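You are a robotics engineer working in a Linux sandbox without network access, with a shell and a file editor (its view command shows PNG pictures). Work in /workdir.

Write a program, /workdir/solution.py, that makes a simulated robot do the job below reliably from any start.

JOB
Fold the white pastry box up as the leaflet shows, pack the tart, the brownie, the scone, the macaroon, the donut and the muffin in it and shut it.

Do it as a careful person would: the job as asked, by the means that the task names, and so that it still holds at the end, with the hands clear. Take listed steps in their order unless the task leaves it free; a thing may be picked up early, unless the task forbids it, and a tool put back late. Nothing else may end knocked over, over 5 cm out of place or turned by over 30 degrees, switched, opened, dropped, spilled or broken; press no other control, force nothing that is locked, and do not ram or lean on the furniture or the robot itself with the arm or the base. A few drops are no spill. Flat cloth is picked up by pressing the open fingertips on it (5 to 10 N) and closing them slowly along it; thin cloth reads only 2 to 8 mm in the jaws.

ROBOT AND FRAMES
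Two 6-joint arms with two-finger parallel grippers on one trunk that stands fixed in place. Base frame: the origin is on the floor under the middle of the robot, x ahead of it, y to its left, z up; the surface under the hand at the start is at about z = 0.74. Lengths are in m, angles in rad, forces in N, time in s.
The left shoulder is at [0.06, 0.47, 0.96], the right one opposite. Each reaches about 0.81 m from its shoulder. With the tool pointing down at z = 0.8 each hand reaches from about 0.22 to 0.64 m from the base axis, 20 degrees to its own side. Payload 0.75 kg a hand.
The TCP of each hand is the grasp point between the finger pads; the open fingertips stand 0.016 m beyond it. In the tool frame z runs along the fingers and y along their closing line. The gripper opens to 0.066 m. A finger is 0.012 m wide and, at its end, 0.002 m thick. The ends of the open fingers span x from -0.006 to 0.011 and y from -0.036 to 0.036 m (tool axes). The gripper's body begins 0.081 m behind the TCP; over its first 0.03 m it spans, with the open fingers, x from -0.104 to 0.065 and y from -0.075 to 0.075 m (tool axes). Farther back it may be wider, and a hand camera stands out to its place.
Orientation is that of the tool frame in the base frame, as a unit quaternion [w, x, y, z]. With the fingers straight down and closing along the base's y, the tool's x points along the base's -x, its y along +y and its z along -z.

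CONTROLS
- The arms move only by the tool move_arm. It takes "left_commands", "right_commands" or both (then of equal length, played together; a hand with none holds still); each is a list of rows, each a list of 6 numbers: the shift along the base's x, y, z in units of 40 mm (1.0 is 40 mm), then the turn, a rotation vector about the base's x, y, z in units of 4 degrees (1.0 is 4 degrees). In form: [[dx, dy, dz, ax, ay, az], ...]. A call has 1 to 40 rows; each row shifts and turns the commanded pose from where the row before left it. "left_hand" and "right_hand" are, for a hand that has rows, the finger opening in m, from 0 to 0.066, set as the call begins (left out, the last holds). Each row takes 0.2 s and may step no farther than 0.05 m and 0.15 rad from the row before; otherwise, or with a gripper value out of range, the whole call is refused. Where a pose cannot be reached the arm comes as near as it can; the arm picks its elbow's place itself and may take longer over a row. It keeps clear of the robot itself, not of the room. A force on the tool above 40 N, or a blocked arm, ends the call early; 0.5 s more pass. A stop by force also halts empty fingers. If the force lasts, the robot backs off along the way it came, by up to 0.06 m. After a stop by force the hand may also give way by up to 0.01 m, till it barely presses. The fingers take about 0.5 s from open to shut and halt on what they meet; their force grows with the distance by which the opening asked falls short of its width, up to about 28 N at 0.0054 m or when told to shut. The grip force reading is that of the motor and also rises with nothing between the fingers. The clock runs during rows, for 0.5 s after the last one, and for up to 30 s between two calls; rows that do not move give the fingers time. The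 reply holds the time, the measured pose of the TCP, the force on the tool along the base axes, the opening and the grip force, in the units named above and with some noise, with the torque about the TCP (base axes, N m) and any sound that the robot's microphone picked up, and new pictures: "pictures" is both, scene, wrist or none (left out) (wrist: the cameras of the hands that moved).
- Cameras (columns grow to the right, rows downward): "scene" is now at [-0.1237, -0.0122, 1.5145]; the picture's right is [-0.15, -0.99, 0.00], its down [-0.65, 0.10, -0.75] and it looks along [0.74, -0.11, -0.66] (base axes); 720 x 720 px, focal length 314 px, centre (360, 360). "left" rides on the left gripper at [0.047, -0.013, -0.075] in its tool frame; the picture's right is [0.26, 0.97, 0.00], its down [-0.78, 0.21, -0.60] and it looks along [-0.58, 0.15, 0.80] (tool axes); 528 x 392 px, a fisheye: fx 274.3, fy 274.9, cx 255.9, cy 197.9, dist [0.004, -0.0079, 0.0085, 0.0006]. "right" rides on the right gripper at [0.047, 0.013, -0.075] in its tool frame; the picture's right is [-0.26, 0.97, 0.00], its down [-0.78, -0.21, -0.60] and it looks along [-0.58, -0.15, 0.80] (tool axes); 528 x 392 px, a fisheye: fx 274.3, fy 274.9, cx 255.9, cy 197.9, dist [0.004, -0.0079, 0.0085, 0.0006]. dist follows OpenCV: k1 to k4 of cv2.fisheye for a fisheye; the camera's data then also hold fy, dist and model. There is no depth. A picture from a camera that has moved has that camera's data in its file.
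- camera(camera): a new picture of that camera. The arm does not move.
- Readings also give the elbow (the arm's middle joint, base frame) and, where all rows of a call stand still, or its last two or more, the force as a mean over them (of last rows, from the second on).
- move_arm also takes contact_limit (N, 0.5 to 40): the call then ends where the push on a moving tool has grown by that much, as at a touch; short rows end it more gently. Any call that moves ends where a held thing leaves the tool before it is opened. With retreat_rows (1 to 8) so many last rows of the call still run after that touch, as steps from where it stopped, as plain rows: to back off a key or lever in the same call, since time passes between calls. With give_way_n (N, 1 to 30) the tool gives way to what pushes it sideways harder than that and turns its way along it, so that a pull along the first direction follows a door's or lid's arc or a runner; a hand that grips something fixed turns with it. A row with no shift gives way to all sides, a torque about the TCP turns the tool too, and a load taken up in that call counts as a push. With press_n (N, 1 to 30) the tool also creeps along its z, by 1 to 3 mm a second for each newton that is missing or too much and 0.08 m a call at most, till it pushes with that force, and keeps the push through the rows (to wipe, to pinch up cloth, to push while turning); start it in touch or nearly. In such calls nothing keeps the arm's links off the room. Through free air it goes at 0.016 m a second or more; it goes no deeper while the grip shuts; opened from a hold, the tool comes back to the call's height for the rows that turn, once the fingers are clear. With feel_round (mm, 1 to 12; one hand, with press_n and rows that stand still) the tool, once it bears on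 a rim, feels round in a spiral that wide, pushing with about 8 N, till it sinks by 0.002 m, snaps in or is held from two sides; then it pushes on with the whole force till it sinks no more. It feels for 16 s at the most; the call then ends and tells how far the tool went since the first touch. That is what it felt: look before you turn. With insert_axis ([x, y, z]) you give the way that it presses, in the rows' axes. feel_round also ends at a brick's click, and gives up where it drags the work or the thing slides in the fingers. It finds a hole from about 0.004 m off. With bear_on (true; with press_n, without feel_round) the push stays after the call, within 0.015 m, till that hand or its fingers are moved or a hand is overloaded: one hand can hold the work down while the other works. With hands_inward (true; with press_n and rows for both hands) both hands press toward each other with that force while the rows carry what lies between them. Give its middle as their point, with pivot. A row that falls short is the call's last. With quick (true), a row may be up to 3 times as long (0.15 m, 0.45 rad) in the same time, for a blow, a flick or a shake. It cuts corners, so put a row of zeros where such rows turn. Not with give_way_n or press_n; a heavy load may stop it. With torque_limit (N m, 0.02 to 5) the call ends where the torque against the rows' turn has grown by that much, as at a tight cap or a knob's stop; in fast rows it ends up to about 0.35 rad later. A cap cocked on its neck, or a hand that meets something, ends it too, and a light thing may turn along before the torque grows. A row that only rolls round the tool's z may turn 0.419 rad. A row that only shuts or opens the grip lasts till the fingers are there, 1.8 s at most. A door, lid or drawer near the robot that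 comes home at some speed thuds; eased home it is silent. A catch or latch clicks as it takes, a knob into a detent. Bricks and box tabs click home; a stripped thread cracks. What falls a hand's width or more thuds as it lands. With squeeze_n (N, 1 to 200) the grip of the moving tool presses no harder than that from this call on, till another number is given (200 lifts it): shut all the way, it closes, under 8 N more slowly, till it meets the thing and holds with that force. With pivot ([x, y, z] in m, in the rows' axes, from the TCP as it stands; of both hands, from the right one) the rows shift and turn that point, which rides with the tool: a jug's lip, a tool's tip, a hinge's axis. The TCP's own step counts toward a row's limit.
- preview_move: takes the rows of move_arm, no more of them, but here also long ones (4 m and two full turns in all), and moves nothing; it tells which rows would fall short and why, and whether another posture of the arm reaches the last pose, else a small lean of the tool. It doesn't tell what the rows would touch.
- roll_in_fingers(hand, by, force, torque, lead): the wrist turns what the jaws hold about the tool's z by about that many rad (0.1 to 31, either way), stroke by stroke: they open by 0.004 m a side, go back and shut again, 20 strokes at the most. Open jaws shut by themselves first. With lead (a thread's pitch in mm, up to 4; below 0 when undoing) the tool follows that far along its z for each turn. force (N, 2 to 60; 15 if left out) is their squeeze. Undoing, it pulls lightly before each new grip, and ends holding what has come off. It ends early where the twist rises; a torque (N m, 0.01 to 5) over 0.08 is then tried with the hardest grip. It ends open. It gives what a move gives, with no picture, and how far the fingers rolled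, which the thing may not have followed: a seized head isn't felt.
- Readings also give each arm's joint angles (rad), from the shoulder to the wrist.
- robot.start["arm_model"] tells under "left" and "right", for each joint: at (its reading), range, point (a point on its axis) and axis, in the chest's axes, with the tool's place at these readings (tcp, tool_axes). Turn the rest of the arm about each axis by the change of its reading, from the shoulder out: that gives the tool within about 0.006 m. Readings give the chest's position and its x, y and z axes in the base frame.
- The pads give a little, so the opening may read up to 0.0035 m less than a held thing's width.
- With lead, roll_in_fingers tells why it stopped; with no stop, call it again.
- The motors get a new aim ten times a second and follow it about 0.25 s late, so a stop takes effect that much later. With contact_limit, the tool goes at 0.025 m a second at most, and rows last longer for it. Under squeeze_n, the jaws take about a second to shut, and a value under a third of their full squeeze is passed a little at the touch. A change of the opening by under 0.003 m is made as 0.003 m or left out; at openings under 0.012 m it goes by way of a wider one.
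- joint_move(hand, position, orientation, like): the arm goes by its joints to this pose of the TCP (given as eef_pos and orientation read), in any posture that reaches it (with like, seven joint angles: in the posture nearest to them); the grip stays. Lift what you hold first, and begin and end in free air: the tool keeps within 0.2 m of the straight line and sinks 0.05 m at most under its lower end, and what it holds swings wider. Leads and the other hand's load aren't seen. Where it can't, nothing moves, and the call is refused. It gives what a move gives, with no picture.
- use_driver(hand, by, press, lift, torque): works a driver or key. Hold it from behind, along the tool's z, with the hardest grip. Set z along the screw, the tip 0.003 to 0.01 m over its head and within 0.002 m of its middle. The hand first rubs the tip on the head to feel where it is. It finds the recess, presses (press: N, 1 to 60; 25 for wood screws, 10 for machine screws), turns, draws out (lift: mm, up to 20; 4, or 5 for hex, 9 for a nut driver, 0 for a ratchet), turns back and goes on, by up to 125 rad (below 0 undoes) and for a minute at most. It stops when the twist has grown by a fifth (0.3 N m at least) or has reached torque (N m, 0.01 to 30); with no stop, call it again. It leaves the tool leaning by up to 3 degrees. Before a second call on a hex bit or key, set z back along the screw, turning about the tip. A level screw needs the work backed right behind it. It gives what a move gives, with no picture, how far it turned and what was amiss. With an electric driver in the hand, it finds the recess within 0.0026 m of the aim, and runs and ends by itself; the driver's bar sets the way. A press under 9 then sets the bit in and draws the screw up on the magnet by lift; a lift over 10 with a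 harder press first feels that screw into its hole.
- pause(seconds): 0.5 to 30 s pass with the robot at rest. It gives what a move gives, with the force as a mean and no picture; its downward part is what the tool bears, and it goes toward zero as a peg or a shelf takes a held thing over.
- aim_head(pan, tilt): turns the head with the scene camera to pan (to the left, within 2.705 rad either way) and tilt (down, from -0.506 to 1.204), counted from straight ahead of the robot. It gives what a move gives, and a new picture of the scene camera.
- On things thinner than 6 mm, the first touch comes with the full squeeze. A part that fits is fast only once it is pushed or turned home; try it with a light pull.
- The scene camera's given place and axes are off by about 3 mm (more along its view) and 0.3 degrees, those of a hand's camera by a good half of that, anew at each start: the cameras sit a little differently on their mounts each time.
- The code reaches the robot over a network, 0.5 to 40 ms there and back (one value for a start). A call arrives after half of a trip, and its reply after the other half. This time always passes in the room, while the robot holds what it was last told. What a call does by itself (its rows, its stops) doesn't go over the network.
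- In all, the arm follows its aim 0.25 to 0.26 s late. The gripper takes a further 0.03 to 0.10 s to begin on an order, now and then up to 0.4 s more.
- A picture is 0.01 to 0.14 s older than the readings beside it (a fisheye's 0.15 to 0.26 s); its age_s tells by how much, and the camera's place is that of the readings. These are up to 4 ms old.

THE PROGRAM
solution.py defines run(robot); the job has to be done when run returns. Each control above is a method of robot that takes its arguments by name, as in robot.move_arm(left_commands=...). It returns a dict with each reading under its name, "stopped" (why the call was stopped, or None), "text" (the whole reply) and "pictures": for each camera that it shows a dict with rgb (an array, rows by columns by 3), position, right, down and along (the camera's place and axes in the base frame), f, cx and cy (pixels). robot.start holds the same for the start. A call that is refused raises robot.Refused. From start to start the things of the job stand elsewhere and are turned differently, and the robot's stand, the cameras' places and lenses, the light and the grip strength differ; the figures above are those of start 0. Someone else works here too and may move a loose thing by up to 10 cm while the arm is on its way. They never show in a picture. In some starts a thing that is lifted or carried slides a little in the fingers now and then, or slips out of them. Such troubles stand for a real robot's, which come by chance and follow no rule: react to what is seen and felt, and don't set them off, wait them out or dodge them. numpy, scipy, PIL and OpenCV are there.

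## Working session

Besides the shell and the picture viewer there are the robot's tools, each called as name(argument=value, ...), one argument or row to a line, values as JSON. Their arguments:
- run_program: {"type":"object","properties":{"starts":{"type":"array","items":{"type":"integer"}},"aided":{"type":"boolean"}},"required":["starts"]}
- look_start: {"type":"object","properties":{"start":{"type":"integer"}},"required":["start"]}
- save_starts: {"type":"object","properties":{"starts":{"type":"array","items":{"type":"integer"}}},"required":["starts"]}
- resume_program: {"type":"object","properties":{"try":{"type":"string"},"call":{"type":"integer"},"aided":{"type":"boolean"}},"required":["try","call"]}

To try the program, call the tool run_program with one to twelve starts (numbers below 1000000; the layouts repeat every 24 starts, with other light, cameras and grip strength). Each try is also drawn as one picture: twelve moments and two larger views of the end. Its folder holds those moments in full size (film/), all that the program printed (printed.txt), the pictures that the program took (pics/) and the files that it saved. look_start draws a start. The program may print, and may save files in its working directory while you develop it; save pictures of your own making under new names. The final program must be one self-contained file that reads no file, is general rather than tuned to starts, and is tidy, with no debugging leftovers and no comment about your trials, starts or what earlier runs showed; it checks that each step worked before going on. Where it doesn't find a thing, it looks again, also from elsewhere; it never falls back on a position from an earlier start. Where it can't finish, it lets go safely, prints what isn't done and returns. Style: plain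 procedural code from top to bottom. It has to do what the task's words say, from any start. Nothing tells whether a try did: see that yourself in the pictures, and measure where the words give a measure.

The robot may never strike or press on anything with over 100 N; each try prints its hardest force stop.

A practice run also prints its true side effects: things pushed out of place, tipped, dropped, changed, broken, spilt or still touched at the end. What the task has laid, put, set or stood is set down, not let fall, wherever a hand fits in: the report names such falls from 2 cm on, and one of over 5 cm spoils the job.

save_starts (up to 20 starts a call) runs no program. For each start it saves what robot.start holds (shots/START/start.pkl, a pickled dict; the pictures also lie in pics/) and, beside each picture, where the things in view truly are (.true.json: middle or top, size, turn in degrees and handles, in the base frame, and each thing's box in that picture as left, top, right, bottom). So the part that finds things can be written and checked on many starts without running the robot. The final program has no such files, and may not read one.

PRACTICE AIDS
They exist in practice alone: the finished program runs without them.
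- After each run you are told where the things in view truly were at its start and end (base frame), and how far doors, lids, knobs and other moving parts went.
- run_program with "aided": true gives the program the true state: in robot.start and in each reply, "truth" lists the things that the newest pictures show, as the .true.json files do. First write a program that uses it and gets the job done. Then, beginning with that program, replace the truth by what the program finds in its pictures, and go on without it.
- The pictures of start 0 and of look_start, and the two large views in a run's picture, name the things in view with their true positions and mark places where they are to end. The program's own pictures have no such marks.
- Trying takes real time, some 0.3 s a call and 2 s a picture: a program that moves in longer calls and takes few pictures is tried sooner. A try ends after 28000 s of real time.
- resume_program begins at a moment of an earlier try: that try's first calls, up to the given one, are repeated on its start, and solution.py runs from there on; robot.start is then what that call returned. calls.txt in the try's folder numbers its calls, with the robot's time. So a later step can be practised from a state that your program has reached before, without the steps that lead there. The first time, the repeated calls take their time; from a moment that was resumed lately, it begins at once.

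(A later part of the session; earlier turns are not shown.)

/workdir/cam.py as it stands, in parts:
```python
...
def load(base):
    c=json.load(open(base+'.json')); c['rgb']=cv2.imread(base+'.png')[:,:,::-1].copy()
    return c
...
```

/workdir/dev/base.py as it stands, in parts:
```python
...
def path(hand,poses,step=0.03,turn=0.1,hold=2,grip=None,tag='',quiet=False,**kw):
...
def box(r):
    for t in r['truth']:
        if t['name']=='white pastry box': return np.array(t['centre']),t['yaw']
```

View /workdir/pics/m1.png

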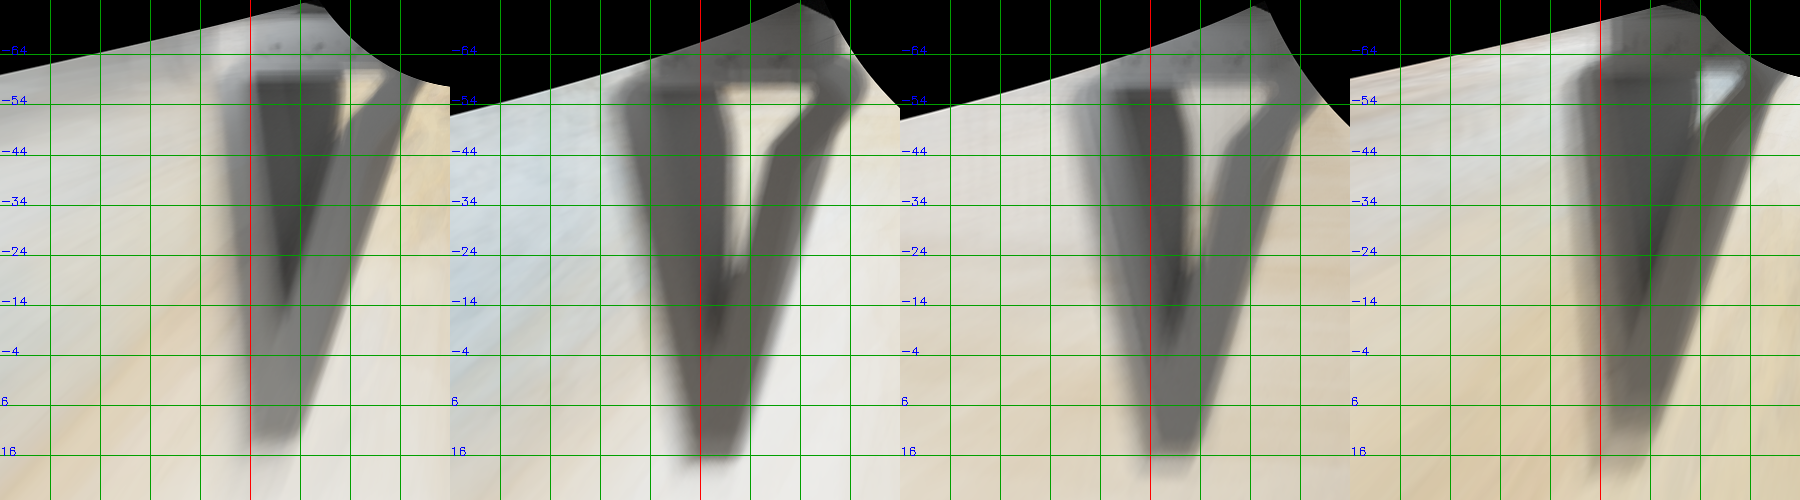

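```bash
cd /workdir; cat > dev/p1_core.py <<'E'
"""Fold the white pastry box, pack the six pastries and shut the lid."""
import cv2
import numpy as np
from scipy.ndimage import map_coordinates
from scipy.optimize import least_squares
from scipy.spatial.transform import Rotation

HANDS = ('left', 'right')
TABLE = 0.74
CARD = 0.0015
UP = np.array([0.0, 0.0, 1.0])

state = {}


class GiveUp(Exception):
    """A step cannot be finished; the text says which."""


# ---------------------------------------------------------------- geometry

def turn(axis, degrees):
    axis = np.asarray(axis, float)
    return Rotation.from_rotvec(axis / np.linalg.norm(axis) * np.radians(degrees)).as_matrix()


def about_z(a):
    c, s = np.cos(a), np.sin(a)
    return np.array([[c, -s, 0.0], [s, c, 0.0], [0.0, 0.0, 1.0]])


def about_y(a):
    c, s = np.cos(a), np.sin(a)
    return np.array([[c, 0.0, s], [0.0, 1.0, 0.0], [-s, 0.0, c]])


def rotvec(matrix):
    return Rotation.from_matrix(matrix).as_rotvec()


def from_rotvec(vector):
    return Rotation.from_rotvec(vector).as_matrix()


def unit(v):
    v = np.asarray(v, float)
    return v / np.maximum(np.linalg.norm(v, axis=-1, keepdims=True), 1e-12)


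def wrap(angle):
    return (angle + np.pi) % (2 * np.pi) - np.pi


# ---------------------------------------------------------------- arm kinematics

SHOULDER = {'left': np.array([0.06, 0.47, 0.96]), 'right': np.array([0.06, -0.47, 0.96])}
JOINT_SIGN = {'left': np.array([-1, 1, 1, -1, 1, -1]), 'right': np.ones(6)}
UPPER_ARM, ELBOW_BEND, FOREARM, WRIST_TO_TCP = 0.30594, 0.1974, 0.3, 0.1998
JOINT_LOW = np.array([-3.0, -1.78, 0.2, -3.0, -1.8, -3.0])
JOINT_HIGH = np.array([3.0, 1.17, 3.05, 3.0, 2.15, 3.0])


def chain(hand, q):
    """Tool position and axes, and a point on and the direction of each joint's axis."""
    waist = about_z(q[0])
    shoulder = SHOULDER[hand]
    elbow = shoulder + UPPER_ARM * (waist @ about_y(q[1] + ELBOW_BEND))[:, 2]
    forearm = waist @ about_y(q[1] + q[2])
    wrist = elbow + FOREARM * forearm[:, 2]
    rolled = forearm @ about_z(q[3])
    tool = rolled @ about_y(q[4]) @ about_z(q[5])
    points = np.array([shoulder, shoulder, elbow, wrist, wrist, wrist])
    axes = np.array([waist[:, 2], waist[:, 1], waist[:, 1], forearm[:, 2], rolled[:, 1], tool[:, 2]])
    return wrist + WRIST_TO_TCP * tool[:, 2], tool, points, axes


def forward(hand, q):
    return chain(hand, q)[:2]


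def jacobian(hand, q):
    tcp, _, points, axes = chain(hand, q)
    return np.vstack([np.cross(axes, tcp - points).T, axes.T])


def inverse(hand, tcp, tool, near=None):
    """Joint angles for a pose; the wrist is bent the way that lies nearest to `near`."""
    w = tcp - WRIST_TO_TCP * tool[:, 2] - SHOULDER[hand]
    d = min(np.linalg.norm(w), UPPER_ARM + FOREARM - 1e-5)
    lean = np.arctan2(np.hypot(w[0], w[1]), w[2])
    a = np.arccos((UPPER_ARM ** 2 + d * d - FOREARM ** 2) / (2 * UPPER_ARM * d))
    b = np.arccos((FOREARM ** 2 + d * d - UPPER_ARM ** 2) / (2 * FOREARM * d))
    waist, shoulder = np.arctan2(w[1], w[0]), lean - a - ELBOW_BEND
    m = (about_z(waist) @ about_y(lean + b)).T @ tool
    q = np.array([waist, shoulder, lean + b - shoulder, np.arctan2(m[1, 2], m[0, 2]),
                  np.arccos(np.clip(m[2, 2], -1, 1)), np.arctan2(m[2, 1], -m[2, 0])])
    if near is None:
        return q
    options = [near + wrap(x - near) for x in (q, q + [0, 0, 0, np.pi, -2 * q[4], np.pi])]
    return min(options, key=lambda x: np.abs(x - near).sum())


def gravity_torque(hand, q):
    _, tool, points, axes = chain(hand, q)
    shoulder, elbow, wrist = points[0], points[2], points[3]
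    weights = ((7.8, 0.4 * shoulder + 0.6 * elbow, 2), (2.9, 0.6 * elbow + 0.4 * wrist, 3),
               (4.9, 0.15 * elbow + 0.85 * wrist, 4), (7.8, wrist + 0.1 * tool[:, 2], 6))
    torque = np.zeros(6)
    for weight, centre, joints in weights:
        arm = centre - points[:joints]
        torque[:joints] += weight * (arm[:, 0] * axes[:joints, 1] - arm[:, 1] * axes[:joints, 0])
    return torque


def read_joints(reply, hand):
    w, x, y, z = reply[hand + '_orientation']
    near = np.array(reply[hand + '_joint angles'])[[0, 1, 3, 4, 5, 6]] * JOINT_SIGN[hand]
    return inverse(hand, np.array(reply[hand + '_eef_pos']), Rotation.from_quat([x, y, z, w]).as_matrix(), near)


# ---------------------------------------------------------------- cameras

def make_view(reply, camera):
    picture = reply['pictures'][camera]
    view = {'camera': camera, 'rgb': picture['rgb'].astype(np.float32),
            'focal': np.array([picture['f'], picture.get('fy', picture['f'])]),
            'centre': np.array([picture['cx'], picture['cy']]),
            'dist': picture.get('dist'),
            'pos': np.array(picture['position']),
            'axes': np.array([picture['right'], picture['down'], picture['along']]),
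            'joints': {hand: read_joints(reply, hand) for hand in HANDS},
            'opening': {hand: reply[hand + '_grip_width'] for hand in HANDS}}
    view['given'] = (view['pos'], view['axes'])
    return view


def to_pixels(view, points):
    c = (np.asarray(points) - view['pos']) @ view['axes'].T
    if view['dist'] is None:
        return view['centre'] + view['focal'] * c[..., :2] / np.maximum(c[..., 2:], 1e-3)
    r = np.maximum(np.hypot(c[..., 0], c[..., 1]), 1e-9)
    t = np.minimum(np.arctan2(r, c[..., 2]), 1.6)
    k = view['dist']
    bent = t * (1 + t ** 2 * (k[0] + t ** 2 * (k[1] + t ** 2 * (k[2] + t ** 2 * k[3]))))
    return view['centre'] + view['focal'] * c[..., :2] * (bent / r)[..., None]


def to_rays(view, pixels):
    n = (np.asarray(pixels, float) - view['centre']) / view['focal']
    if view['dist'] is None:
        return unit(np.concatenate([n, np.ones_like(n[..., :1])], -1)) @ view['axes']
    bent = np.maximum(np.linalg.norm(n, axis=-1, keepdims=True), 1e-9)
    k, t = view['dist'], bent
    for _ in range(6):
        t = bent / (1 + t ** 2 * (k[0] + t ** 2 * (k[1] + t ** 2 * (k[2] + t ** 2 * k[3]))))
    return np.concatenate([n / bent * np.sin(t), np.cos(t)], -1) @ view['axes']


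def on_level(view, pixels, z):
    rays = to_rays(view, pixels)
    return view['pos'] + rays * (z - view['pos'][2]) / np.minimum(rays[..., 2:], -1e-3)


def sample(image, pixels, order=1):
    return map_coordinates(image, [pixels[..., 1], pixels[..., 0]], order=order)


def picture_normals(view, points, along, outward):
    """Pixels of edge points, and unit normals of the edges in the picture that point outward."""
    pixels = to_pixels(view, points)
    normals = unit(to_pixels(view, points + 0.0005 * along) - pixels)[:, ::-1] * [1, -1]
    side = ((to_pixels(view, points + 0.0005 * outward) - pixels) * normals).sum(1)
    return pixels, normals * np.where(side < 0, -1, 1)[:, None]


def peak(scores, offsets):
    """Place and height of the highest score of each row, and whether it lies inside the row."""
    best = scores.argmax(1)
    k = np.clip(best, 1, scores.shape[1] - 2)
    rows = np.arange(len(k))
    before, here, after = scores[rows, k - 1], scores[rows, k], scores[rows, k + 1]
    bend = np.minimum(before - 2 * here + after, -1e-6)
    return offsets[k] + np.clip(0.5 * (before - after) / bend, -1, 1) * (offsets[1] - offsets[0]), here, best == k

E
cat > fing.py <<'E'
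import sys,pickle; sys.path.insert(0,'dev')
from p1_core import *
np.set_printoptions(linewidth=200,precision=2,suppress=True)
def model(m,w):
    xa,ya,xb,yb,ax,ay,bx,by=m; P=[];T=[];N=[]
    for s in (1,-1):
        A=np.array([xa,s*(w/2+ya),0.016]);B=np.array([xb,s*(w/2+yb),0.016])
        A2=A+[ax,s*ay,-0.03];B2=B+[bx,s*by,-0.03]
        for a,b,n,ts in ((A,B,[0,0,1],np.linspace(0.25,0.75,8)),(A,A2,[1,s,0],np.linspace(0.1,0.7,10)),(B,B2,[-1,-s,0],np.linspace(0.1,0.7,10))):
            for t in ts: P.append(a+t*(b-a));T.append(unit(b-a));N.append(n)
    return np.array(P),np.array(T),np.array(N,float)
V=[]
for s in range(24):
    d=pickle.load(open(f'shots/{s}/start.pkl','rb'))
    for h in HANDS:
        v=make_view(d,h); p,R=forward(h,v['joints'][h]); v['pos']=R.T@(v['pos']-p); v['axes']=v['axes']@R; v['p0']=v['pos'].copy()
        v['g']=cv2.GaussianBlur(np.sqrt(v['rgb'].mean(2)),(0,0),0.7); V.append(v)
m=np.array([0.008,0.002,-0.001,0,0.005,0.011,-0.005,0.001]); sh=np.zeros((48,3))
for rad in (14,10,6,4,2,2):
    obs=[]
    for v,x in zip(V,sh):
        v['pos']=v['p0']+x; P,T,N=model(m,0.066); uv,n=picture_normals(v,P,T,N)
        o=np.arange(-rad,rad+.1,0.5); Q=uv[:,None]+o[:,None]*n[:,None]
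        off,hh,ok=peak(sample(v['g'],Q+n[:,None])-sample(v['g'],Q-n[:,None]),o); obs.append((uv+off[:,None]*n,n,ok&(hh>1)))
    def one(v,x,P,o):
        v['pos']=v['p0']+x; return ((to_pixels(v,P)-o[0])*o[1]).sum(1)*o[2]
    for it in range(3):
        P=model(m,0.066)[0]
        for i in range(48): sh[i]=least_squares(lambda x:np.r_[one(V[i],x,P,obs[i]),x/0.004],sh[i],loss='cauchy',f_scale=max(0.5,rad/5),x_scale=0.001).x
        sh-=sh.mean(0)*[1,0,1]
        def res(m):
            P=model(m,0.066)[0]; return np.concatenate([one(V[i],sh[i],P,obs[i]) for i in range(48)]+[(m[[1,3,7]]-[0.002,0,0.001])/0.0002])
        s=least_squares(res,m,loss='cauchy',f_scale=max(0.5,rad/5),x_scale=0.001); m=s.x
    print(rad,m*1000,np.median(np.abs(s.fun)),sh.mean(0)*1000,sh.std(0)*1000,np.mean([o[2].mean() for o in obs]))
print(np.array([v['p0'] for v in V[::2]]).std(0)*1000,np.array([v['pos'] for v in V[::2]]).std(0)*1000,np.array([v['pos'] for v in V[::2]]).mean(0)*1000,np.array([v['pos'] for v in V[1::2]]).mean(0)*1000)
print(np.array([v['focal'] for v in V[:8]]).T)
print(np.abs(s.fun[:-3]).reshape(48,-1).mean(1))
ims=[]
for i in (0,1,14,15):
    v=V[i]; im=cv2.resize(v['rgb'][80:230,130:400].astype(np.uint8),None,fx=3,fy=3,interpolation=cv2.INTER_CUBIC)
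    for u in to_pixels(v,model(m,0.066)[0]): cv2.circle(im,tuple(np.round((u-[130,80]+.5)*3-.5).astype(int)),1,(255,0,0),-1)
    ims.append(im)
cv2.imwrite('pics/m1.png',np.vstack([np.hstack(ims[:2]),np.hstack(ims[2:])])[:,:,::-1])
E
python3 fing.py
```

```text
14 [ 9.41 -0.   -0.91 -0.21  4.54 16.74 -9.75  2.61] 0.2534162841659484 [0.   0.21 0.  ] [1.59 1.37 1.7 ] 0.9918154761904763
10 [  9.28  -0.15  -0.86  -0.21   4.52  18.34 -10.59   2.82] 0.14109663616883716 [-0.    0.21 -0.  ] [1.51 1.36 1.56] 0.9940476190476191
6 [  9.27  -0.16  -0.86  -0.21   4.6   18.12 -10.62   2.82] 0.13708094582141578 [ 0.    0.21 -0.  ] [1.51 1.36 1.56] 0.9955357142857143
4 [  9.28  -0.16  -0.87  -0.2    4.59  18.13 -10.62   2.83] 0.1319441712139882 [-0.    0.21  0.  ] [1.51 1.36 1.56] 0.9944196428571428
2 [  9.28  -0.16  -0.87  -0.2    4.59  18.1  -10.65   2.84] 0.12739543795313757 [0.   0.21 0.  ] [1.52 1.36 1.56] 0.9929315476190476
2 [  9.28  -0.16  -0.87  -0.2    4.58  18.11 -10.65   2.84] 0.1279867706598273 [ 0.    0.21 -0.  ] [1.52 1.36 1.56] 0.9929315476190476
[0.66 0.64 0.16] [1.25 1.23 1.47] [ 47.14 -11.78 -75.45] [ 46.86  12.3  -74.63]
[[274.3 274.3 274.3 274.3 274.3 274.3 274.3 274.3]
 [274.9 274.9 274.9 274.9 274.9 274.9 274.9 274.9]]
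[0.25 0.2  0.22 0.17 0.19 0.17 0.19 0.13 0.16 0.1  0.31 0.13 0.23 0.13 0.21 0.15 0.27 0.13 0.22 0.14 0.14 0.13 0.16 0.14 0.13 0.13 0.15 0.16 0.14 0.18 0.23 0.17 0.12 0.33 0.23 0.22 0.2  0.15 0.17
 0.13 0.18 0.16 0.13 0.18 0.18 0.16 0.26 0.13]
```

```bash
cd /workdir; cat > truthfit.py <<'E'
import json,glob,numpy as np,pickle
S=[]
for s in range(24):
    T={}
    for f in glob.glob(f'/workdir/shots/{s}/pics/*.true.json'):
        for t in json.load(open(f))['things']: T[t['name'].replace('white pastry box','').strip()]=t
    S.append(T)
for f,s in (('runs/005_start19/log.pkl',19),):
    for _,r in pickle.load(open(f,'rb')):
        for t in r['truth']: S[s][t['name'].replace('white pastry box','').strip()]=t
pose={s:np.array(T['']['centre'][:2]+[np.radians(T['']['yaw'])]) for s,T in enumerate(S)}
for it in range(5):
    L={}
    for s,T in enumerate(S):
        x,y,a=pose[s]; R=np.array([[np.cos(a),-np.sin(a)],[np.sin(a),np.cos(a)]])
        for n,t in T.items():
            if 'pivot' in t or n=='':
                for k in ('pivot','centre'):
                    if k in t: L.setdefault((n,k),[]).append(R.T@(np.array(t[k][:2])-[x,y]))
    M={k:np.mean(v,0) for k,v in L.items()}
    for s,T in enumerate(S):
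        A=np.array([M[k] for k in M if k[0] in T]);B=np.array([T[k[0]][k[1]][:2] for k in M if k[0] in T])
        a0,b0=A-A.mean(0),B-B.mean(0); a=np.arctan2((a0[:,0]*b0[:,1]-a0[:,1]*b0[:,0]).sum(),(a0*b0).sum())
        R=np.array([[np.cos(a),-np.sin(a)],[np.sin(a),np.cos(a)]]); pose[s]=np.r_[B.mean(0)-R@A.mean(0),a]
for k in M: print(k,len(L[k]),(M[k]*1000).round(1))
pickle.dump(pose,open('true_pose.pkl','wb'))
E
python3 truthfit.py
```

```text
('', 'centre') 24 [0.1 0. ]
('left front ear', 'pivot') 24 [-127.2 -102.5]
('left front ear', 'centre') 24 [-126.4 -131.6]
('left side', 'pivot') 24 [-100.8   -0.2]
('left side', 'centre') 24 [-126.9   -0.2]
('front wall', 'pivot') 24 [   0.4 -104.7]
('front wall', 'centre') 24 [   0.3 -130.8]
('wall top', 'pivot') 24 [   0.4 -156.7]
('wall top', 'centre') 24 [   0.5 -159.2]
('inner wall', 'pivot') 24 [   0.4 -161.4]
('inner wall', 'centre') 24 [   0.5 -187.1]
('left back ear', 'pivot') 11 [-127.6  101.9]
('left back ear', 'centre') 11 [-126.6  129.7]
('right front ear', 'pivot') 19 [ 127.9 -102.1]
('right front ear', 'centre') 19 [ 127.2 -131.4]
('right side', 'pivot') 21 [101.1   0.2]
('right side', 'centre') 21 [127.3   0.2]
('back wall', 'pivot') 19 [  0.  104.5]
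('back wall', 'centre') 19 [  0.  130.7]
('left lid wing', 'pivot') 1 [-97.3 258. ]
('left lid wing', 'centre') 1 [-118.3  261.8]
('lid', 'pivot') 1 [  0.4 156.6]
('lid', 'centre') 1 [  0.7 257.6]
('lid flap', 'pivot') 1 [1.000e-01 3.586e+02]
('lid flap', 'centre') 1 [ -0.  380.6]
('right lid wing', 'pivot') 1 [ 97.7 258.2]
('right lid wing', 'centre') 1 [118.7 261.3]
('right back ear', 'pivot') 1 [127.7 102.4]
('right back ear', 'centre') 1 [126.5 129.3]
```

```bash
cd /workdir; cat > dev/p2_model.py <<'E'
# ---------------------------------------------------------------- the box
# Box frame: origin in the middle of the floor, +y toward the lid, z up from the table.
# A panel: parent, a point on its crease, the way it reaches from there, its outline when flat.

SIDE_X, EAR_Y, END_Y, WALL = 0.101, 0.102, 0.1045, 0.052
LID_X, LID_START, LID_END = 0.0975, 0.1565, 0.3585


def rectangle(half_width, y0, y1):
    return [(-half_width, y0), (half_width, y0), (half_width, y1), (-half_width, y1)]


def build_panels():
    panels = {
        'floor': (None, (0, 0), (0, 1), rectangle(SIDE_X, -END_Y, END_Y)),
        'front': ('floor', (0, -END_Y), (0, -1), rectangle(0.1015, -END_Y, -0.1565)),
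        'top': ('front', (0, -0.1565), (0, -1), rectangle(0.0995, -0.1565, -0.1612)),
        'inner': ('top', (0, -0.1612), (0, -1), rectangle(0.099, -0.1612, -0.2105)),
        'back': ('floor', (0, END_Y), (0, 1), rectangle(0.1015, END_Y, LID_START)),
        'lid': ('back', (0, LID_START), (0, 1), rectangle(LID_X, LID_START, LID_END)),
        'flap': ('lid', (0, LID_END), (0, 1), [(-0.095, LID_END), (0.095, LID_END), (0.081, 0.4025), (-0.081, 0.4025)]),
    }
    for s, tag in ((-1, '-'), (1, '+')):
        shapes = {
            'side': ('floor', (SIDE_X, 0), (1, 0), [(SIDE_X, -EAR_Y), (0.153, -EAR_Y), (0.153, EAR_Y), (SIDE_X, EAR_Y)]),
            'front ear': ('side' + tag, (0.127, -EAR_Y), (0, -1),
                          [(0.103, -EAR_Y), (0.153, -EAR_Y), (0.153, -0.14), (0.142, -0.16), (0.103, -0.16)]),
            'back ear': ('side' + tag, (0.127, EAR_Y), (0, 1),
                         [(0.103, EAR_Y), (0.153, EAR_Y), (0.153, 0.138), (0.142, 0.1585), (0.103, 0.1585)]),
            'wing': ('lid', (LID_X, 0.258), (1, 0),
                     [(LID_X, 0.162), (LID_X, 0.353), (0.1405, 0.337), (0.1405, 0.21), (0.125, 0.182), (0.11, 0.167)]),
        }
        for name, (parent, crease, reach, outline) in shapes.items():
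            panels[name + tag] = (parent, (s * crease[0], crease[1]), (s * reach[0], reach[1]),
                                  [(s * x, y) for x, y in outline])
    return panels


PANELS = build_panels()
HINGES = [name for name in PANELS if name != 'floor']


def inside_outline(outline, points):
    """Whether flat points lie in a convex outline."""
    a = np.array(outline)
    edge = np.roll(a, -1, 0) - a
    rel = points[..., None, :] - a
    cross = edge[:, 0] * rel[..., 1] - edge[:, 1] * rel[..., 0]
    return (cross >= 0).all(-1) | (cross <= 0).all(-1)


def build_marks(spacing=0.006):
    """Points along the panels' outlines: panel, place, direction, outward normal, and the panel
    that lies beyond the point on the flat blank, if there is one."""
    marks = []
    for name, (parent, crease, reach, outline) in PANELS.items():
        corners = np.array(outline)
        for a, b in zip(corners, np.roll(corners, -1, 0)):
            length = np.linalg.norm(b - a)
            along = (b - a) / length
            normal = np.array([along[1], -along[0]])
            normal *= np.sign(normal @ (a - corners.mean(0)))
            for d in np.arange(0.004, length - 0.003, spacing):
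                p = a + along * d
                beyond = [n for n in PANELS if n != name and inside_outline(PANELS[n][3], p + normal * 0.004)]
                marks.append((name, p, along, normal, beyond[0] if beyond else ''))
    return {key: np.array([m[i] for m in marks]) for i, key in enumerate(('panel', 'at', 'along', 'out', 'beyond'))}


MARKS = build_marks()


def panel_frames(box, angles):
    """Rotation and shift of each panel, from the flat blank to the base frame."""
    frames = {'floor': (about_z(box[2]), np.array([box[0], box[1], TABLE + CARD / 2]))}
    for name, angle in zip(HINGES, angles):
        parent, crease, reach, _ = PANELS[name]
        axis, pivot = np.array([reach[1], -reach[0], 0.0]), np.array([crease[0], crease[1], 0.0])
        k = np.array([[0, 0, axis[1]], [0, 0, -axis[0]], [-axis[1], axis[0], 0.0]])
        fold = np.eye(3) + np.sin(angle) * k + (1 - np.cos(angle)) * k @ k
        rotation, shift = frames[parent]
        frames[name] = (rotation @ fold, shift + rotation @ (pivot - fold @ pivot))
    return frames


def place_marks(frames, chosen, key='at'):
    placed = np.zeros((len(chosen), 3))
    names = MARKS['panel'][chosen]
    for name in set(names):
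        rotation, shift = frames[name]
        mine = names == name
        placed[mine] = MARKS[key][chosen[mine]] @ rotation[:, :2].T + (shift if key == 'at' else 0)
    return placed


# ---------------------------------------------------------------- what is known, and how well
# One vector holds the arms' joint offsets and camera tilts, the scene camera's error,
# the box's pose, its crease angles, and the chance error of the picture at hand.

ARM = {'left': np.arange(0, 14), 'right': np.arange(14, 28)}
SCENE, BOX, CHANCE = np.arange(28, 34), np.arange(34, 37), np.arange(37, 43)
CREASE = {name: 43 + i for i, name in enumerate(HINGES)}
CREASES = np.array(list(CREASE.values()))


def start_estimate():
    spread = np.full(43 + len(HINGES), 0.002)
    for hand in HANDS:
        spread[ARM[hand]] = [0.02, 0.015, 0.015, 0.05, 0.05, 0.05] + [0.004] * 3 + [0.0015] * 3 + [0.001, 0.002]
    spread[SCENE] = [0.004] * 3 + [0.006] * 3
    state['x'], state['cov'] = np.zeros(len(spread)), np.diag(spread ** 2)


def loosen(indices, spread):
    state['cov'][indices, indices] += np.square(spread)


def reset(indices, value, spread):
    state['x'][indices] = value
    state['cov'][indices, :] = 0
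    state['cov'][:, indices] = 0
    state['cov'][indices, indices] = np.square(spread)


def joint_error(hand, q, x):
    error = x[ARM[hand]][:6].copy()
    error[1:3] += x[ARM[hand]][12:14] * (gravity_torque(hand, q)[1:3] - [6.0, 3.5])
    return error


def true_pose(hand, q, x=None):
    x = state['x'] if x is None else x
    tcp, tool = forward(hand, q + joint_error(hand, q, x))
    return tcp + x[ARM[hand]][9:12], tool


def joints_for(hand, tcp, tool, near):
    x = state['x']
    q = inverse(hand, tcp - x[ARM[hand]][9:12], tool, near)
    return q - joint_error(hand, q, x)


def place_camera(view, x):
    """Put the view's camera where the estimate x has it."""
    camera = view['camera']
    if camera == 'scene':
        pos, axes = view['given'][0] + x[SCENE[:3]], view['given'][1] @ from_rotvec(x[SCENE[3:]]).T
    else:
        tcp, tool = true_pose(camera, view['joints'][camera], x)
        mount_pos, mount_axes = state['mount'][camera]
        pos, axes = tcp + tool @ mount_pos, mount_axes @ from_rotvec(x[ARM[camera]][6:9]).T @ tool.T
    view['pos'], view['axes'] = pos + x[CHANCE[:3]], axes @ from_rotvec(x[CHANCE[3:]]).T


def finger_edges(opening):
    """Points on the outline of the two fingertips in the tool frame, with direction and outward side."""
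    points, along, outward = [], [], []
    for s in (1, -1):
        near, far = np.array([0.0093, s * (opening / 2 - 0.0002), 0.016]), np.array([-0.0009, s * (opening / 2 - 0.0002), 0.016])
        edges = ((near, far, (0, 0, 1), 0.25, 0.75), (near, near + [0.0046, s * 0.0181, -0.03], (1, s, 0), 0.1, 0.7),
                 (far, far + [-0.0106, s * 0.0028, -0.03], (-1, -s, 0), 0.1, 0.7))
        for a, b, side, first, last in edges:
            for t in np.linspace(first, last, 9):
                points.append(a + t * (b - a))
                along.append(unit(b - a))
                outward.append(side)
    return np.array(points), np.array(along), np.array(outward, float)


def find_mount(view):
    """The hand camera's pose in the tool frame, from where it sees its own open fingertips."""
    hand = view['camera']
    tcp, tool = forward(hand, view['joints'][hand])
    nominal = tool.T @ (view['given'][0] - tcp)
    local = dict(view, pos=nominal, axes=view['given'][1] @ tool)
    grey = cv2.GaussianBlur(np.sqrt(view['rgb'].mean(2)), (0, 0), 0.7)
    points, along, outward = finger_edges(view['opening'][hand])
    shift = np.zeros(3)
    for reach in (14, 9, 5, 3, 2):
        local['pos'] = nominal + shift
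        pixels, normals = picture_normals(local, points, along, outward)
        offsets = np.arange(-reach, reach + 0.1, 0.5)
        line = pixels[:, None] + offsets[:, None] * normals[:, None]
        offset, height, good = peak(sample(grey, line + normals[:, None]) - sample(grey, line - normals[:, None]), offsets)
        good &= height > 1
        seen = pixels + offset[:, None] * normals

        def misfit(s):
            local['pos'] = nominal + s
            return np.r_[((to_pixels(local, points) - seen) * normals).sum(1)[good], s / 0.004]

        shift = least_squares(misfit, shift, loss='cauchy', f_scale=max(0.5, reach / 5), x_scale=0.001).x
    return nominal + shift, local['axes']


def prepare(view):
    """Filtered pictures: card against wood, plain brightness, and where no dark thing is near."""
    if 'card' not in view:
        logs = np.log(view['rgb'] + 8)
        blur = 0.6 if view['camera'] == 'scene' else 0.9
        grey = view['rgb'].mean(2)
        view['card'] = cv2.GaussianBlur(view['rgb'][..., 2] - 0.6 * view['rgb'][..., 0], (0, 0), blur)
        view['grey'] = cv2.GaussianBlur(logs.mean(2), (0, 0), blur)
        view['level'] = np.percentile(grey, 90)
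        view['card'] *= 200 / view['level']
        light = (cv2.GaussianBlur(grey, (0, 0), 1) > 0.4 * view['level']).astype(np.uint8)
        view['clear'] = cv2.erode(light, np.ones((3, 3) if view['camera'] == 'scene' else (7, 7)),
                                  borderType=cv2.BORDER_CONSTANT, borderValue=0)
    return view


def hidden_by_box(view, frames, points, margin=0.004):
    """Whether a panel lies between the camera and each point."""
    hidden = np.zeros(len(points), bool)
    back = view['pos'] - points
    length = np.linalg.norm(back, axis=1)
    for name, (rotation, shift) in frames.items():
        start, way = (points - shift) @ rotation, back @ rotation
        t = -start[:, 2] / np.where(np.abs(way[:, 2]) < 1e-9, 1e-9, way[:, 2])
        hidden |= (t * length > margin) & (t < 1) & inside_outline(PANELS[name][3], start[:, :2] + t[:, None] * way[:, :2])
    return hidden


def measure_marks(view, x, reach):
    """Look for the box's edges and creases within `reach` pixels of where x puts them."""
    place_camera(view, x)
    frames = panel_frames(x[BOX], x[CREASES])
    everything = np.arange(len(MARKS['panel']))
    points = place_marks(frames, everything)
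    along, out = place_marks(frames, everything, 'along'), place_marks(frames, everything, 'out')
    pixels, normals = picture_normals(view, points, along, out)
    rays = unit(points - view['pos'])
    usable = (rays @ view['axes'][2] > 0.3) & ~hidden_by_box(view, frames, points)
    past = points + 3 * rays * 0.1 + 0.008 * (out - rays * (out * rays).sum(1, keepdims=True))
    over_card = hidden_by_box(view, frames, past, 0.0)
    child = np.array([n != '' and PANELS[n][0] == p for p, n in zip(MARKS['panel'], MARKS['beyond'])])
    bend = np.array([abs(x[CREASE[n]]) if c else 9.0 for c, n in zip(child, MARKS['beyond'])])
    valley = child & (bend < 0.1) & ~np.isin(MARKS['beyond'], ('top', 'inner', 'front'))
    outline = ~over_card
    offsets = np.arange(-reach, reach + 0.1, 0.5)
    line = pixels[:, None] + offsets[:, None] * normals[:, None]
    n = normals[:, None]
    step = sample(view['card'], line - n) - sample(view['card'], line + n)
    width = np.clip(0.005 * view['focal'][0] / np.linalg.norm(points - view['pos'], axis=1), 2, 8)[:, None, None]
    dip = np.minimum(sample(view['grey'], line - width * n), sample(view['grey'], line + width * n)) - sample(view['grey'], line)
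    scores = np.where(outline[:, None], step / 8, dip / 0.012) * sample(view['clear'], line, 0)
    offset, height, good = peak(scores, offsets)
    wanted = usable & (sample(view['clear'], pixels, 0) > 0) & (outline | (valley & (reach <= 5)))
    chosen = np.flatnonzero(wanted & good & (height > 1))
    seen = (pixels + offset[:, None] * normals)[chosen]
    return chosen, seen, normals[chosen], np.where(outline, 1.0, 2.0)[chosen], wanted


def fit_view(view, reaches=(8, 5, 3, 2), first=None):
    """Refine the estimate with one picture. Returns which marks were wanted and which were met."""
    prepare(view)
    scene = view['camera'] == 'scene'
    reset(CHANCE, 0, [0.0005] * 3 + [0.001] * 3 if scene else [0.0006] * 3 + [0.002] * 3)
    prior, information = state['x'].copy(), np.linalg.inv(state['cov'])
    x = prior.copy() if first is None else first.copy()
    free = [i for i in CREASES if state['cov'][i, i] > 0.01 ** 2]
    active = np.r_[SCENE if scene else ARM[view['camera']], BOX, CHANCE, free].astype(int)
    for reach in reaches:
        chosen, seen, normals, noise, wanted = measure_marks(view, x, reach)

        def misfit(y):
            place_camera(view, y)
            pixels = to_pixels(view, place_marks(panel_frames(y[BOX], y[CREASES]), chosen))
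            return ((pixels - seen) * normals).sum(1) / noise

        residual = misfit(x)
        slope = np.zeros((len(chosen), len(x)))
        for i in active:
            y = x.copy()
            y[i] += 1e-5
            slope[:, i] = (misfit(y) - residual) / 1e-5
        change = np.zeros(len(x))
        for scale in (max(0.7, reach / 2), max(0.7, reach / 3), max(0.6, reach / 5), max(0.5, reach / 6)):
            weight = 1 / (1 + ((residual + slope @ change) / scale) ** 2) / 2.0 ** 2
            total = information + slope.T @ (slope * weight[:, None])
            change = np.linalg.solve(total, information @ (prior - x) - slope.T @ (weight * residual))
        x = x + change
    met = np.zeros(len(wanted), bool)
    met[chosen[np.abs(misfit(x)) < 1.2]] = True
    place_camera(view, x)
    view['fit'] = (x, np.linalg.inv(total))
    view['wanted'], view['met'] = wanted, met
    return met.sum(), met.sum() / max(wanted.sum(), 1)


def accept(view):
    state['x'], state['cov'] = view['fit'][0].copy(), view['fit'][1].copy()
    state['x'][CHANCE] = 0


def edge_field(view, blur):
    """Gradient of the card picture, blurred, with strong edges capped and dark things left out."""
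    card = prepare(view)['card']
    gradient = np.stack([cv2.Sobel(card, cv2.CV_32F, 1, 0), cv2.Sobel(card, cv2.CV_32F, 0, 1)], -1) / 8
    size = np.linalg.norm(gradient, axis=-1, keepdims=True)
    gradient *= view['clear'][..., None] * np.clip(size - 2, 0, 6) / np.maximum(size, 1e-6) / 6
    return cv2.GaussianBlur(gradient, (0, 0), blur)


def rough_aim(view):
    """Turn a hand camera's view until the blank's outline meets the picture's edges."""
    x = state['x'].copy()
    x[CHANCE] = 0
    place_camera(view, x)
    frames = panel_frames(x[BOX], x[CREASES])
    rim = np.flatnonzero(MARKS['beyond'] == '')
    points = place_marks(frames, rim)
    _, normals = picture_normals(view, points, place_marks(frames, rim, 'along'), place_marks(frames, rim, 'out'))
    field = edge_field(view, 3.5)
    steps = np.radians(np.arange(-9, 9.1, 1.2))
    turns = np.stack(np.meshgrid(steps, steps, steps[1::2]), -1).reshape(-1, 3) @ view['axes']
    pixels = to_pixels(view, view['pos'] + np.einsum('kji,nj->kni', from_rotvec(turns), points - view['pos']))
    score = -(sample(field[..., 0], pixels, 0) * normals[:, 0] + sample(field[..., 1], pixels, 0) * normals[:, 1]).sum(1)
    x[CHANCE[3:]] = turns[score.argmax()]
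    return x


def find_blank(view):
    """Search the whole table for the flat blank's outline; returns its pose and the match's score."""
    cell, low = 0.005, np.array([-0.35, -0.9])
    grid = np.stack(np.meshgrid(np.arange(300), np.arange(400), indexing='ij'), -1) * cell + low
    points = np.dstack([grid, np.full(grid.shape[:2], TABLE)])
    pixels = to_pixels(view, points)
    ahead = (points - view['pos']) @ view['axes'][2] > 0.05
    prepare(view)
    field = edge_field({'card': sample(view['card'], pixels), 'clear': sample(view['clear'], pixels, 0) * ahead}, 1.0)
    rim = MARKS['beyond'] == ''
    best = (-np.inf, None)
    for yaw in np.radians(np.arange(-180, 180, 2.0)):
        rotation = about_z(yaw)[:2, :2]
        cells, normals = np.round(MARKS['at'][rim] @ rotation.T / cell).astype(int), MARKS['out'][rim] @ rotation.T
        score = np.zeros((120, 220), np.float32)
        for (i, j), (nx, ny) in zip(cells[::2] + 90, normals[::2].astype(np.float32)):
            window = field[i:i + 120, j:j + 220]
            score -= window[..., 1] * nx + window[..., 0] * ny
        i, j = np.unravel_index(score.argmax(), score.shape)
        if score[i, j] > best[0]:
            best = (score[i, j], np.r_[grid[i + 90, j + 90], yaw])
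    return best[1], best[0]


E
cat > t_vis.py <<'E'
import pickle,time
src=open('dev/p1_core.py').read()+open('dev/p2_model.py').read(); exec(src)
np.set_printoptions(linewidth=200,precision=1,suppress=True)
TP=pickle.load(open('true_pose.pkl','rb'))
for s in range(24):
    d=pickle.load(open(f'shots/{s}/start.pkl','rb')); t=time.time()
    start_estimate(); V={c:make_view(d,c) for c in d['pictures']}
    state['mount']={h:find_mount(V[h]) for h in HANDS}
    pose,sc=find_blank(V['scene']); reset(BOX,pose,[0.02,0.02,0.05])
    o=[s,round(sc,1),fit_view(V['scene'],(4,3,2,2))]; accept(V['scene']); o.append((state['x'][BOX]-TP[s])*1000)
    f=fit_view(V['left'],(12,8,5,3,2),rough_aim(V['left'])); accept(V['left'])
    print(*o,f,(state['x'][BOX]-TP[s])*1000,np.degrees(state['x'][:6]),round(time.time()-t,1))
E
python3 t_vis.py 2>&1 | sed 's/np.int64//g;s/np.float64//g;s/\(\.[0-9][0-9]\)[0-9]*/\1/g'
```

```text
0 106.1 ((347), (0.67)) [-2.9 -5.1  4.6] ((306), (0.73)) [-0.9 -4.1  4.6] [-0.8  0.1  0.1  2.3  0.1 -1.8] 1.4
1 114.0 ((535), (0.97)) [-5.6 -2.6 -0. ] ((386), (0.89)) [ -3.  -10.   -1.4] [ 0.7 -0.3  0.  -4.2 -0.9  0.8] 1.2
2 68.4 ((334), (0.91)) [-5.   0.1  4.4] ((223), (0.90)) [-1.5 -2.6  3.2] [ 0.1  0.2  0.4 -1.2 -1.3 -2.4] 1.3
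3 108.2 ((523), (0.96)) [-5.5  3.6  8.5] ((347), (0.90)) [-1.8 -3.7  6.5] [ 0.6 -0.1  0.3 -2.4 -1.1  0.4] 1.3
4 109.3 ((503), (0.92)) [-0.5 -1.9 -4. ] ((383), (0.87)) [ 2.7 -4.  -4. ] [-0.8  0.3  0.2  2.6 -1.  -1.5] 1.3
5 125.0 ((544), (0.98)) [-4.4 -4.1  7.6] ((401), (0.93)) [-2.9  2.5  9. ] [-2.   0.4 -0.   6.4 -0.4 -1.6] 1.3
6 99.9 ((503), (0.98)) [-0.2 -0.9  6.7] ((415), (0.91)) [0.6 0.7 6.5] [-0.5  0.4  0.2  2.3  0.4 -2.1] 1.4
7 111.9 ((526), (0.97)) [-2.5 -0.7 11.6] ((351), (0.83)) [-3.4 -4.2 10.7] [ 1.3  0.   0.2 -2.7  1.8 -0.7] 1.4
8 62.9 ((263), (0.88)) [0.9 4.4 0.7] ((236), (0.91)) [1.5 1.7 0.2] [ 0.4  0.1  0.2 -0.2 -0.4 -0.8] 1.4
9 61.5 ((320), (0.83)) [-5.2 -4.4  2.9] ((330), (0.91)) [-4.3  0.5  2.8] [-0.9  0.4  0.1  3.9  0.6 -1.3] 1.4
10 100.7 ((507), (0.98)) [-8.2 -0.2  4.9] ((416), (0.89)) [-7.1 -1.8  5.1] [-0.2  0.2  0.3  1.5  2.5  0.4] 1.3
11 106.4 ((513), (0.99)) [-3.5 -2.5  5.5] ((371), (0.88)) [ 0.4 -3.   5.1] [-1.   0.1  0.   1.5 -3.  -3.2] 1.4
12 106.1 ((512), (0.99)) [-2.3  1.   2.5] ((369), (0.88)) [ 0.4 -2.4  0.8] [ 0.2 -0.2  0.  -0.2  0.  -3.6] 1.7
13 112.9 ((526), (0.99)) [-0.3 -0.9 12.3] ((345), (0.92)) [ 0.2 -5.1 10.3] [ 1.3 -0.1  0.1 -3.6  0.3 -2.3] 1.3
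14 99.0 ((492), (0.98)) [-3.5 -1.4  2.1] ((312), (0.92)) [-1.  -4.   0.9] [ 0.  -0.   0.2 -1.4 -1.5 -1.2] 1.4
15 66.5 ((257), (0.93)) [4.  3.1 1.3] ((283), (0.88)) [ 5.7 -0.7  1.7] [ 0.1  0.2  0.4 -1.3 -0.1 -0.2] 1.3
16 100.9 ((479), (0.96)) [-3.  -2.1  1.1] ((306), (0.90)) [ 0.1 -5.9 -0.5] [-0.1 -0.3  0.  -2.1 -2.2 -1.4] 1.3
17 120.6 ((295), (0.53)) [-3.  -2.1  3.6] ((392), (0.93)) [-1.1 -4.7  4.2] [-0.5 -0.   0.1  0.3 -0.6  2.1] 1.4
18 106.4 ((502), (0.97)) [-5.8  3.5  4. ] ((332), (0.90)) [ 0.2 -0.7  2.7] [-0.7 -0.1  0.2  1.3 -1.1 -2.6] 1.3
19 108.7 ((541), (0.98)) [-0.6 -7.9  0.2] ((347), (0.87)) [-0.6 -0.5  1.3] [-1.4  0.3 -0.1  4.8  0.5 -3.7] 1.4
20 107.0 ((296), (0.55)) [-6.7 -3.6  8.2] ((327), (0.85)) [-3.4 -6.1  6.2] [-0.1 -0.2  0.1 -1.2 -1.  -4.3] 1.3
21 102.9 ((514), (0.99)) [ 4.1 -6.7  5.2] ((203), (0.46)) [ 2.5 -5.8  5.1] [ 0.6  0.1 -0.  -1.2  0.6 -1. ] 1.4
22 108.0 ((483), (0.92)) [-6.3 -1.3  7.5] ((320), (0.87)) [-3.5 -9.3  6.3] [ 0.7 -0.4  0.1 -5.2 -2.3  2. ] 1.4
23 61.8 ((219), (0.96)) [0.4 2.3 7.1] ((141), (0.88)) [2.9 0.7 6.6] [-0.  -0.4 -0.1 -1.4 -0.2  0.1] 1.2
```

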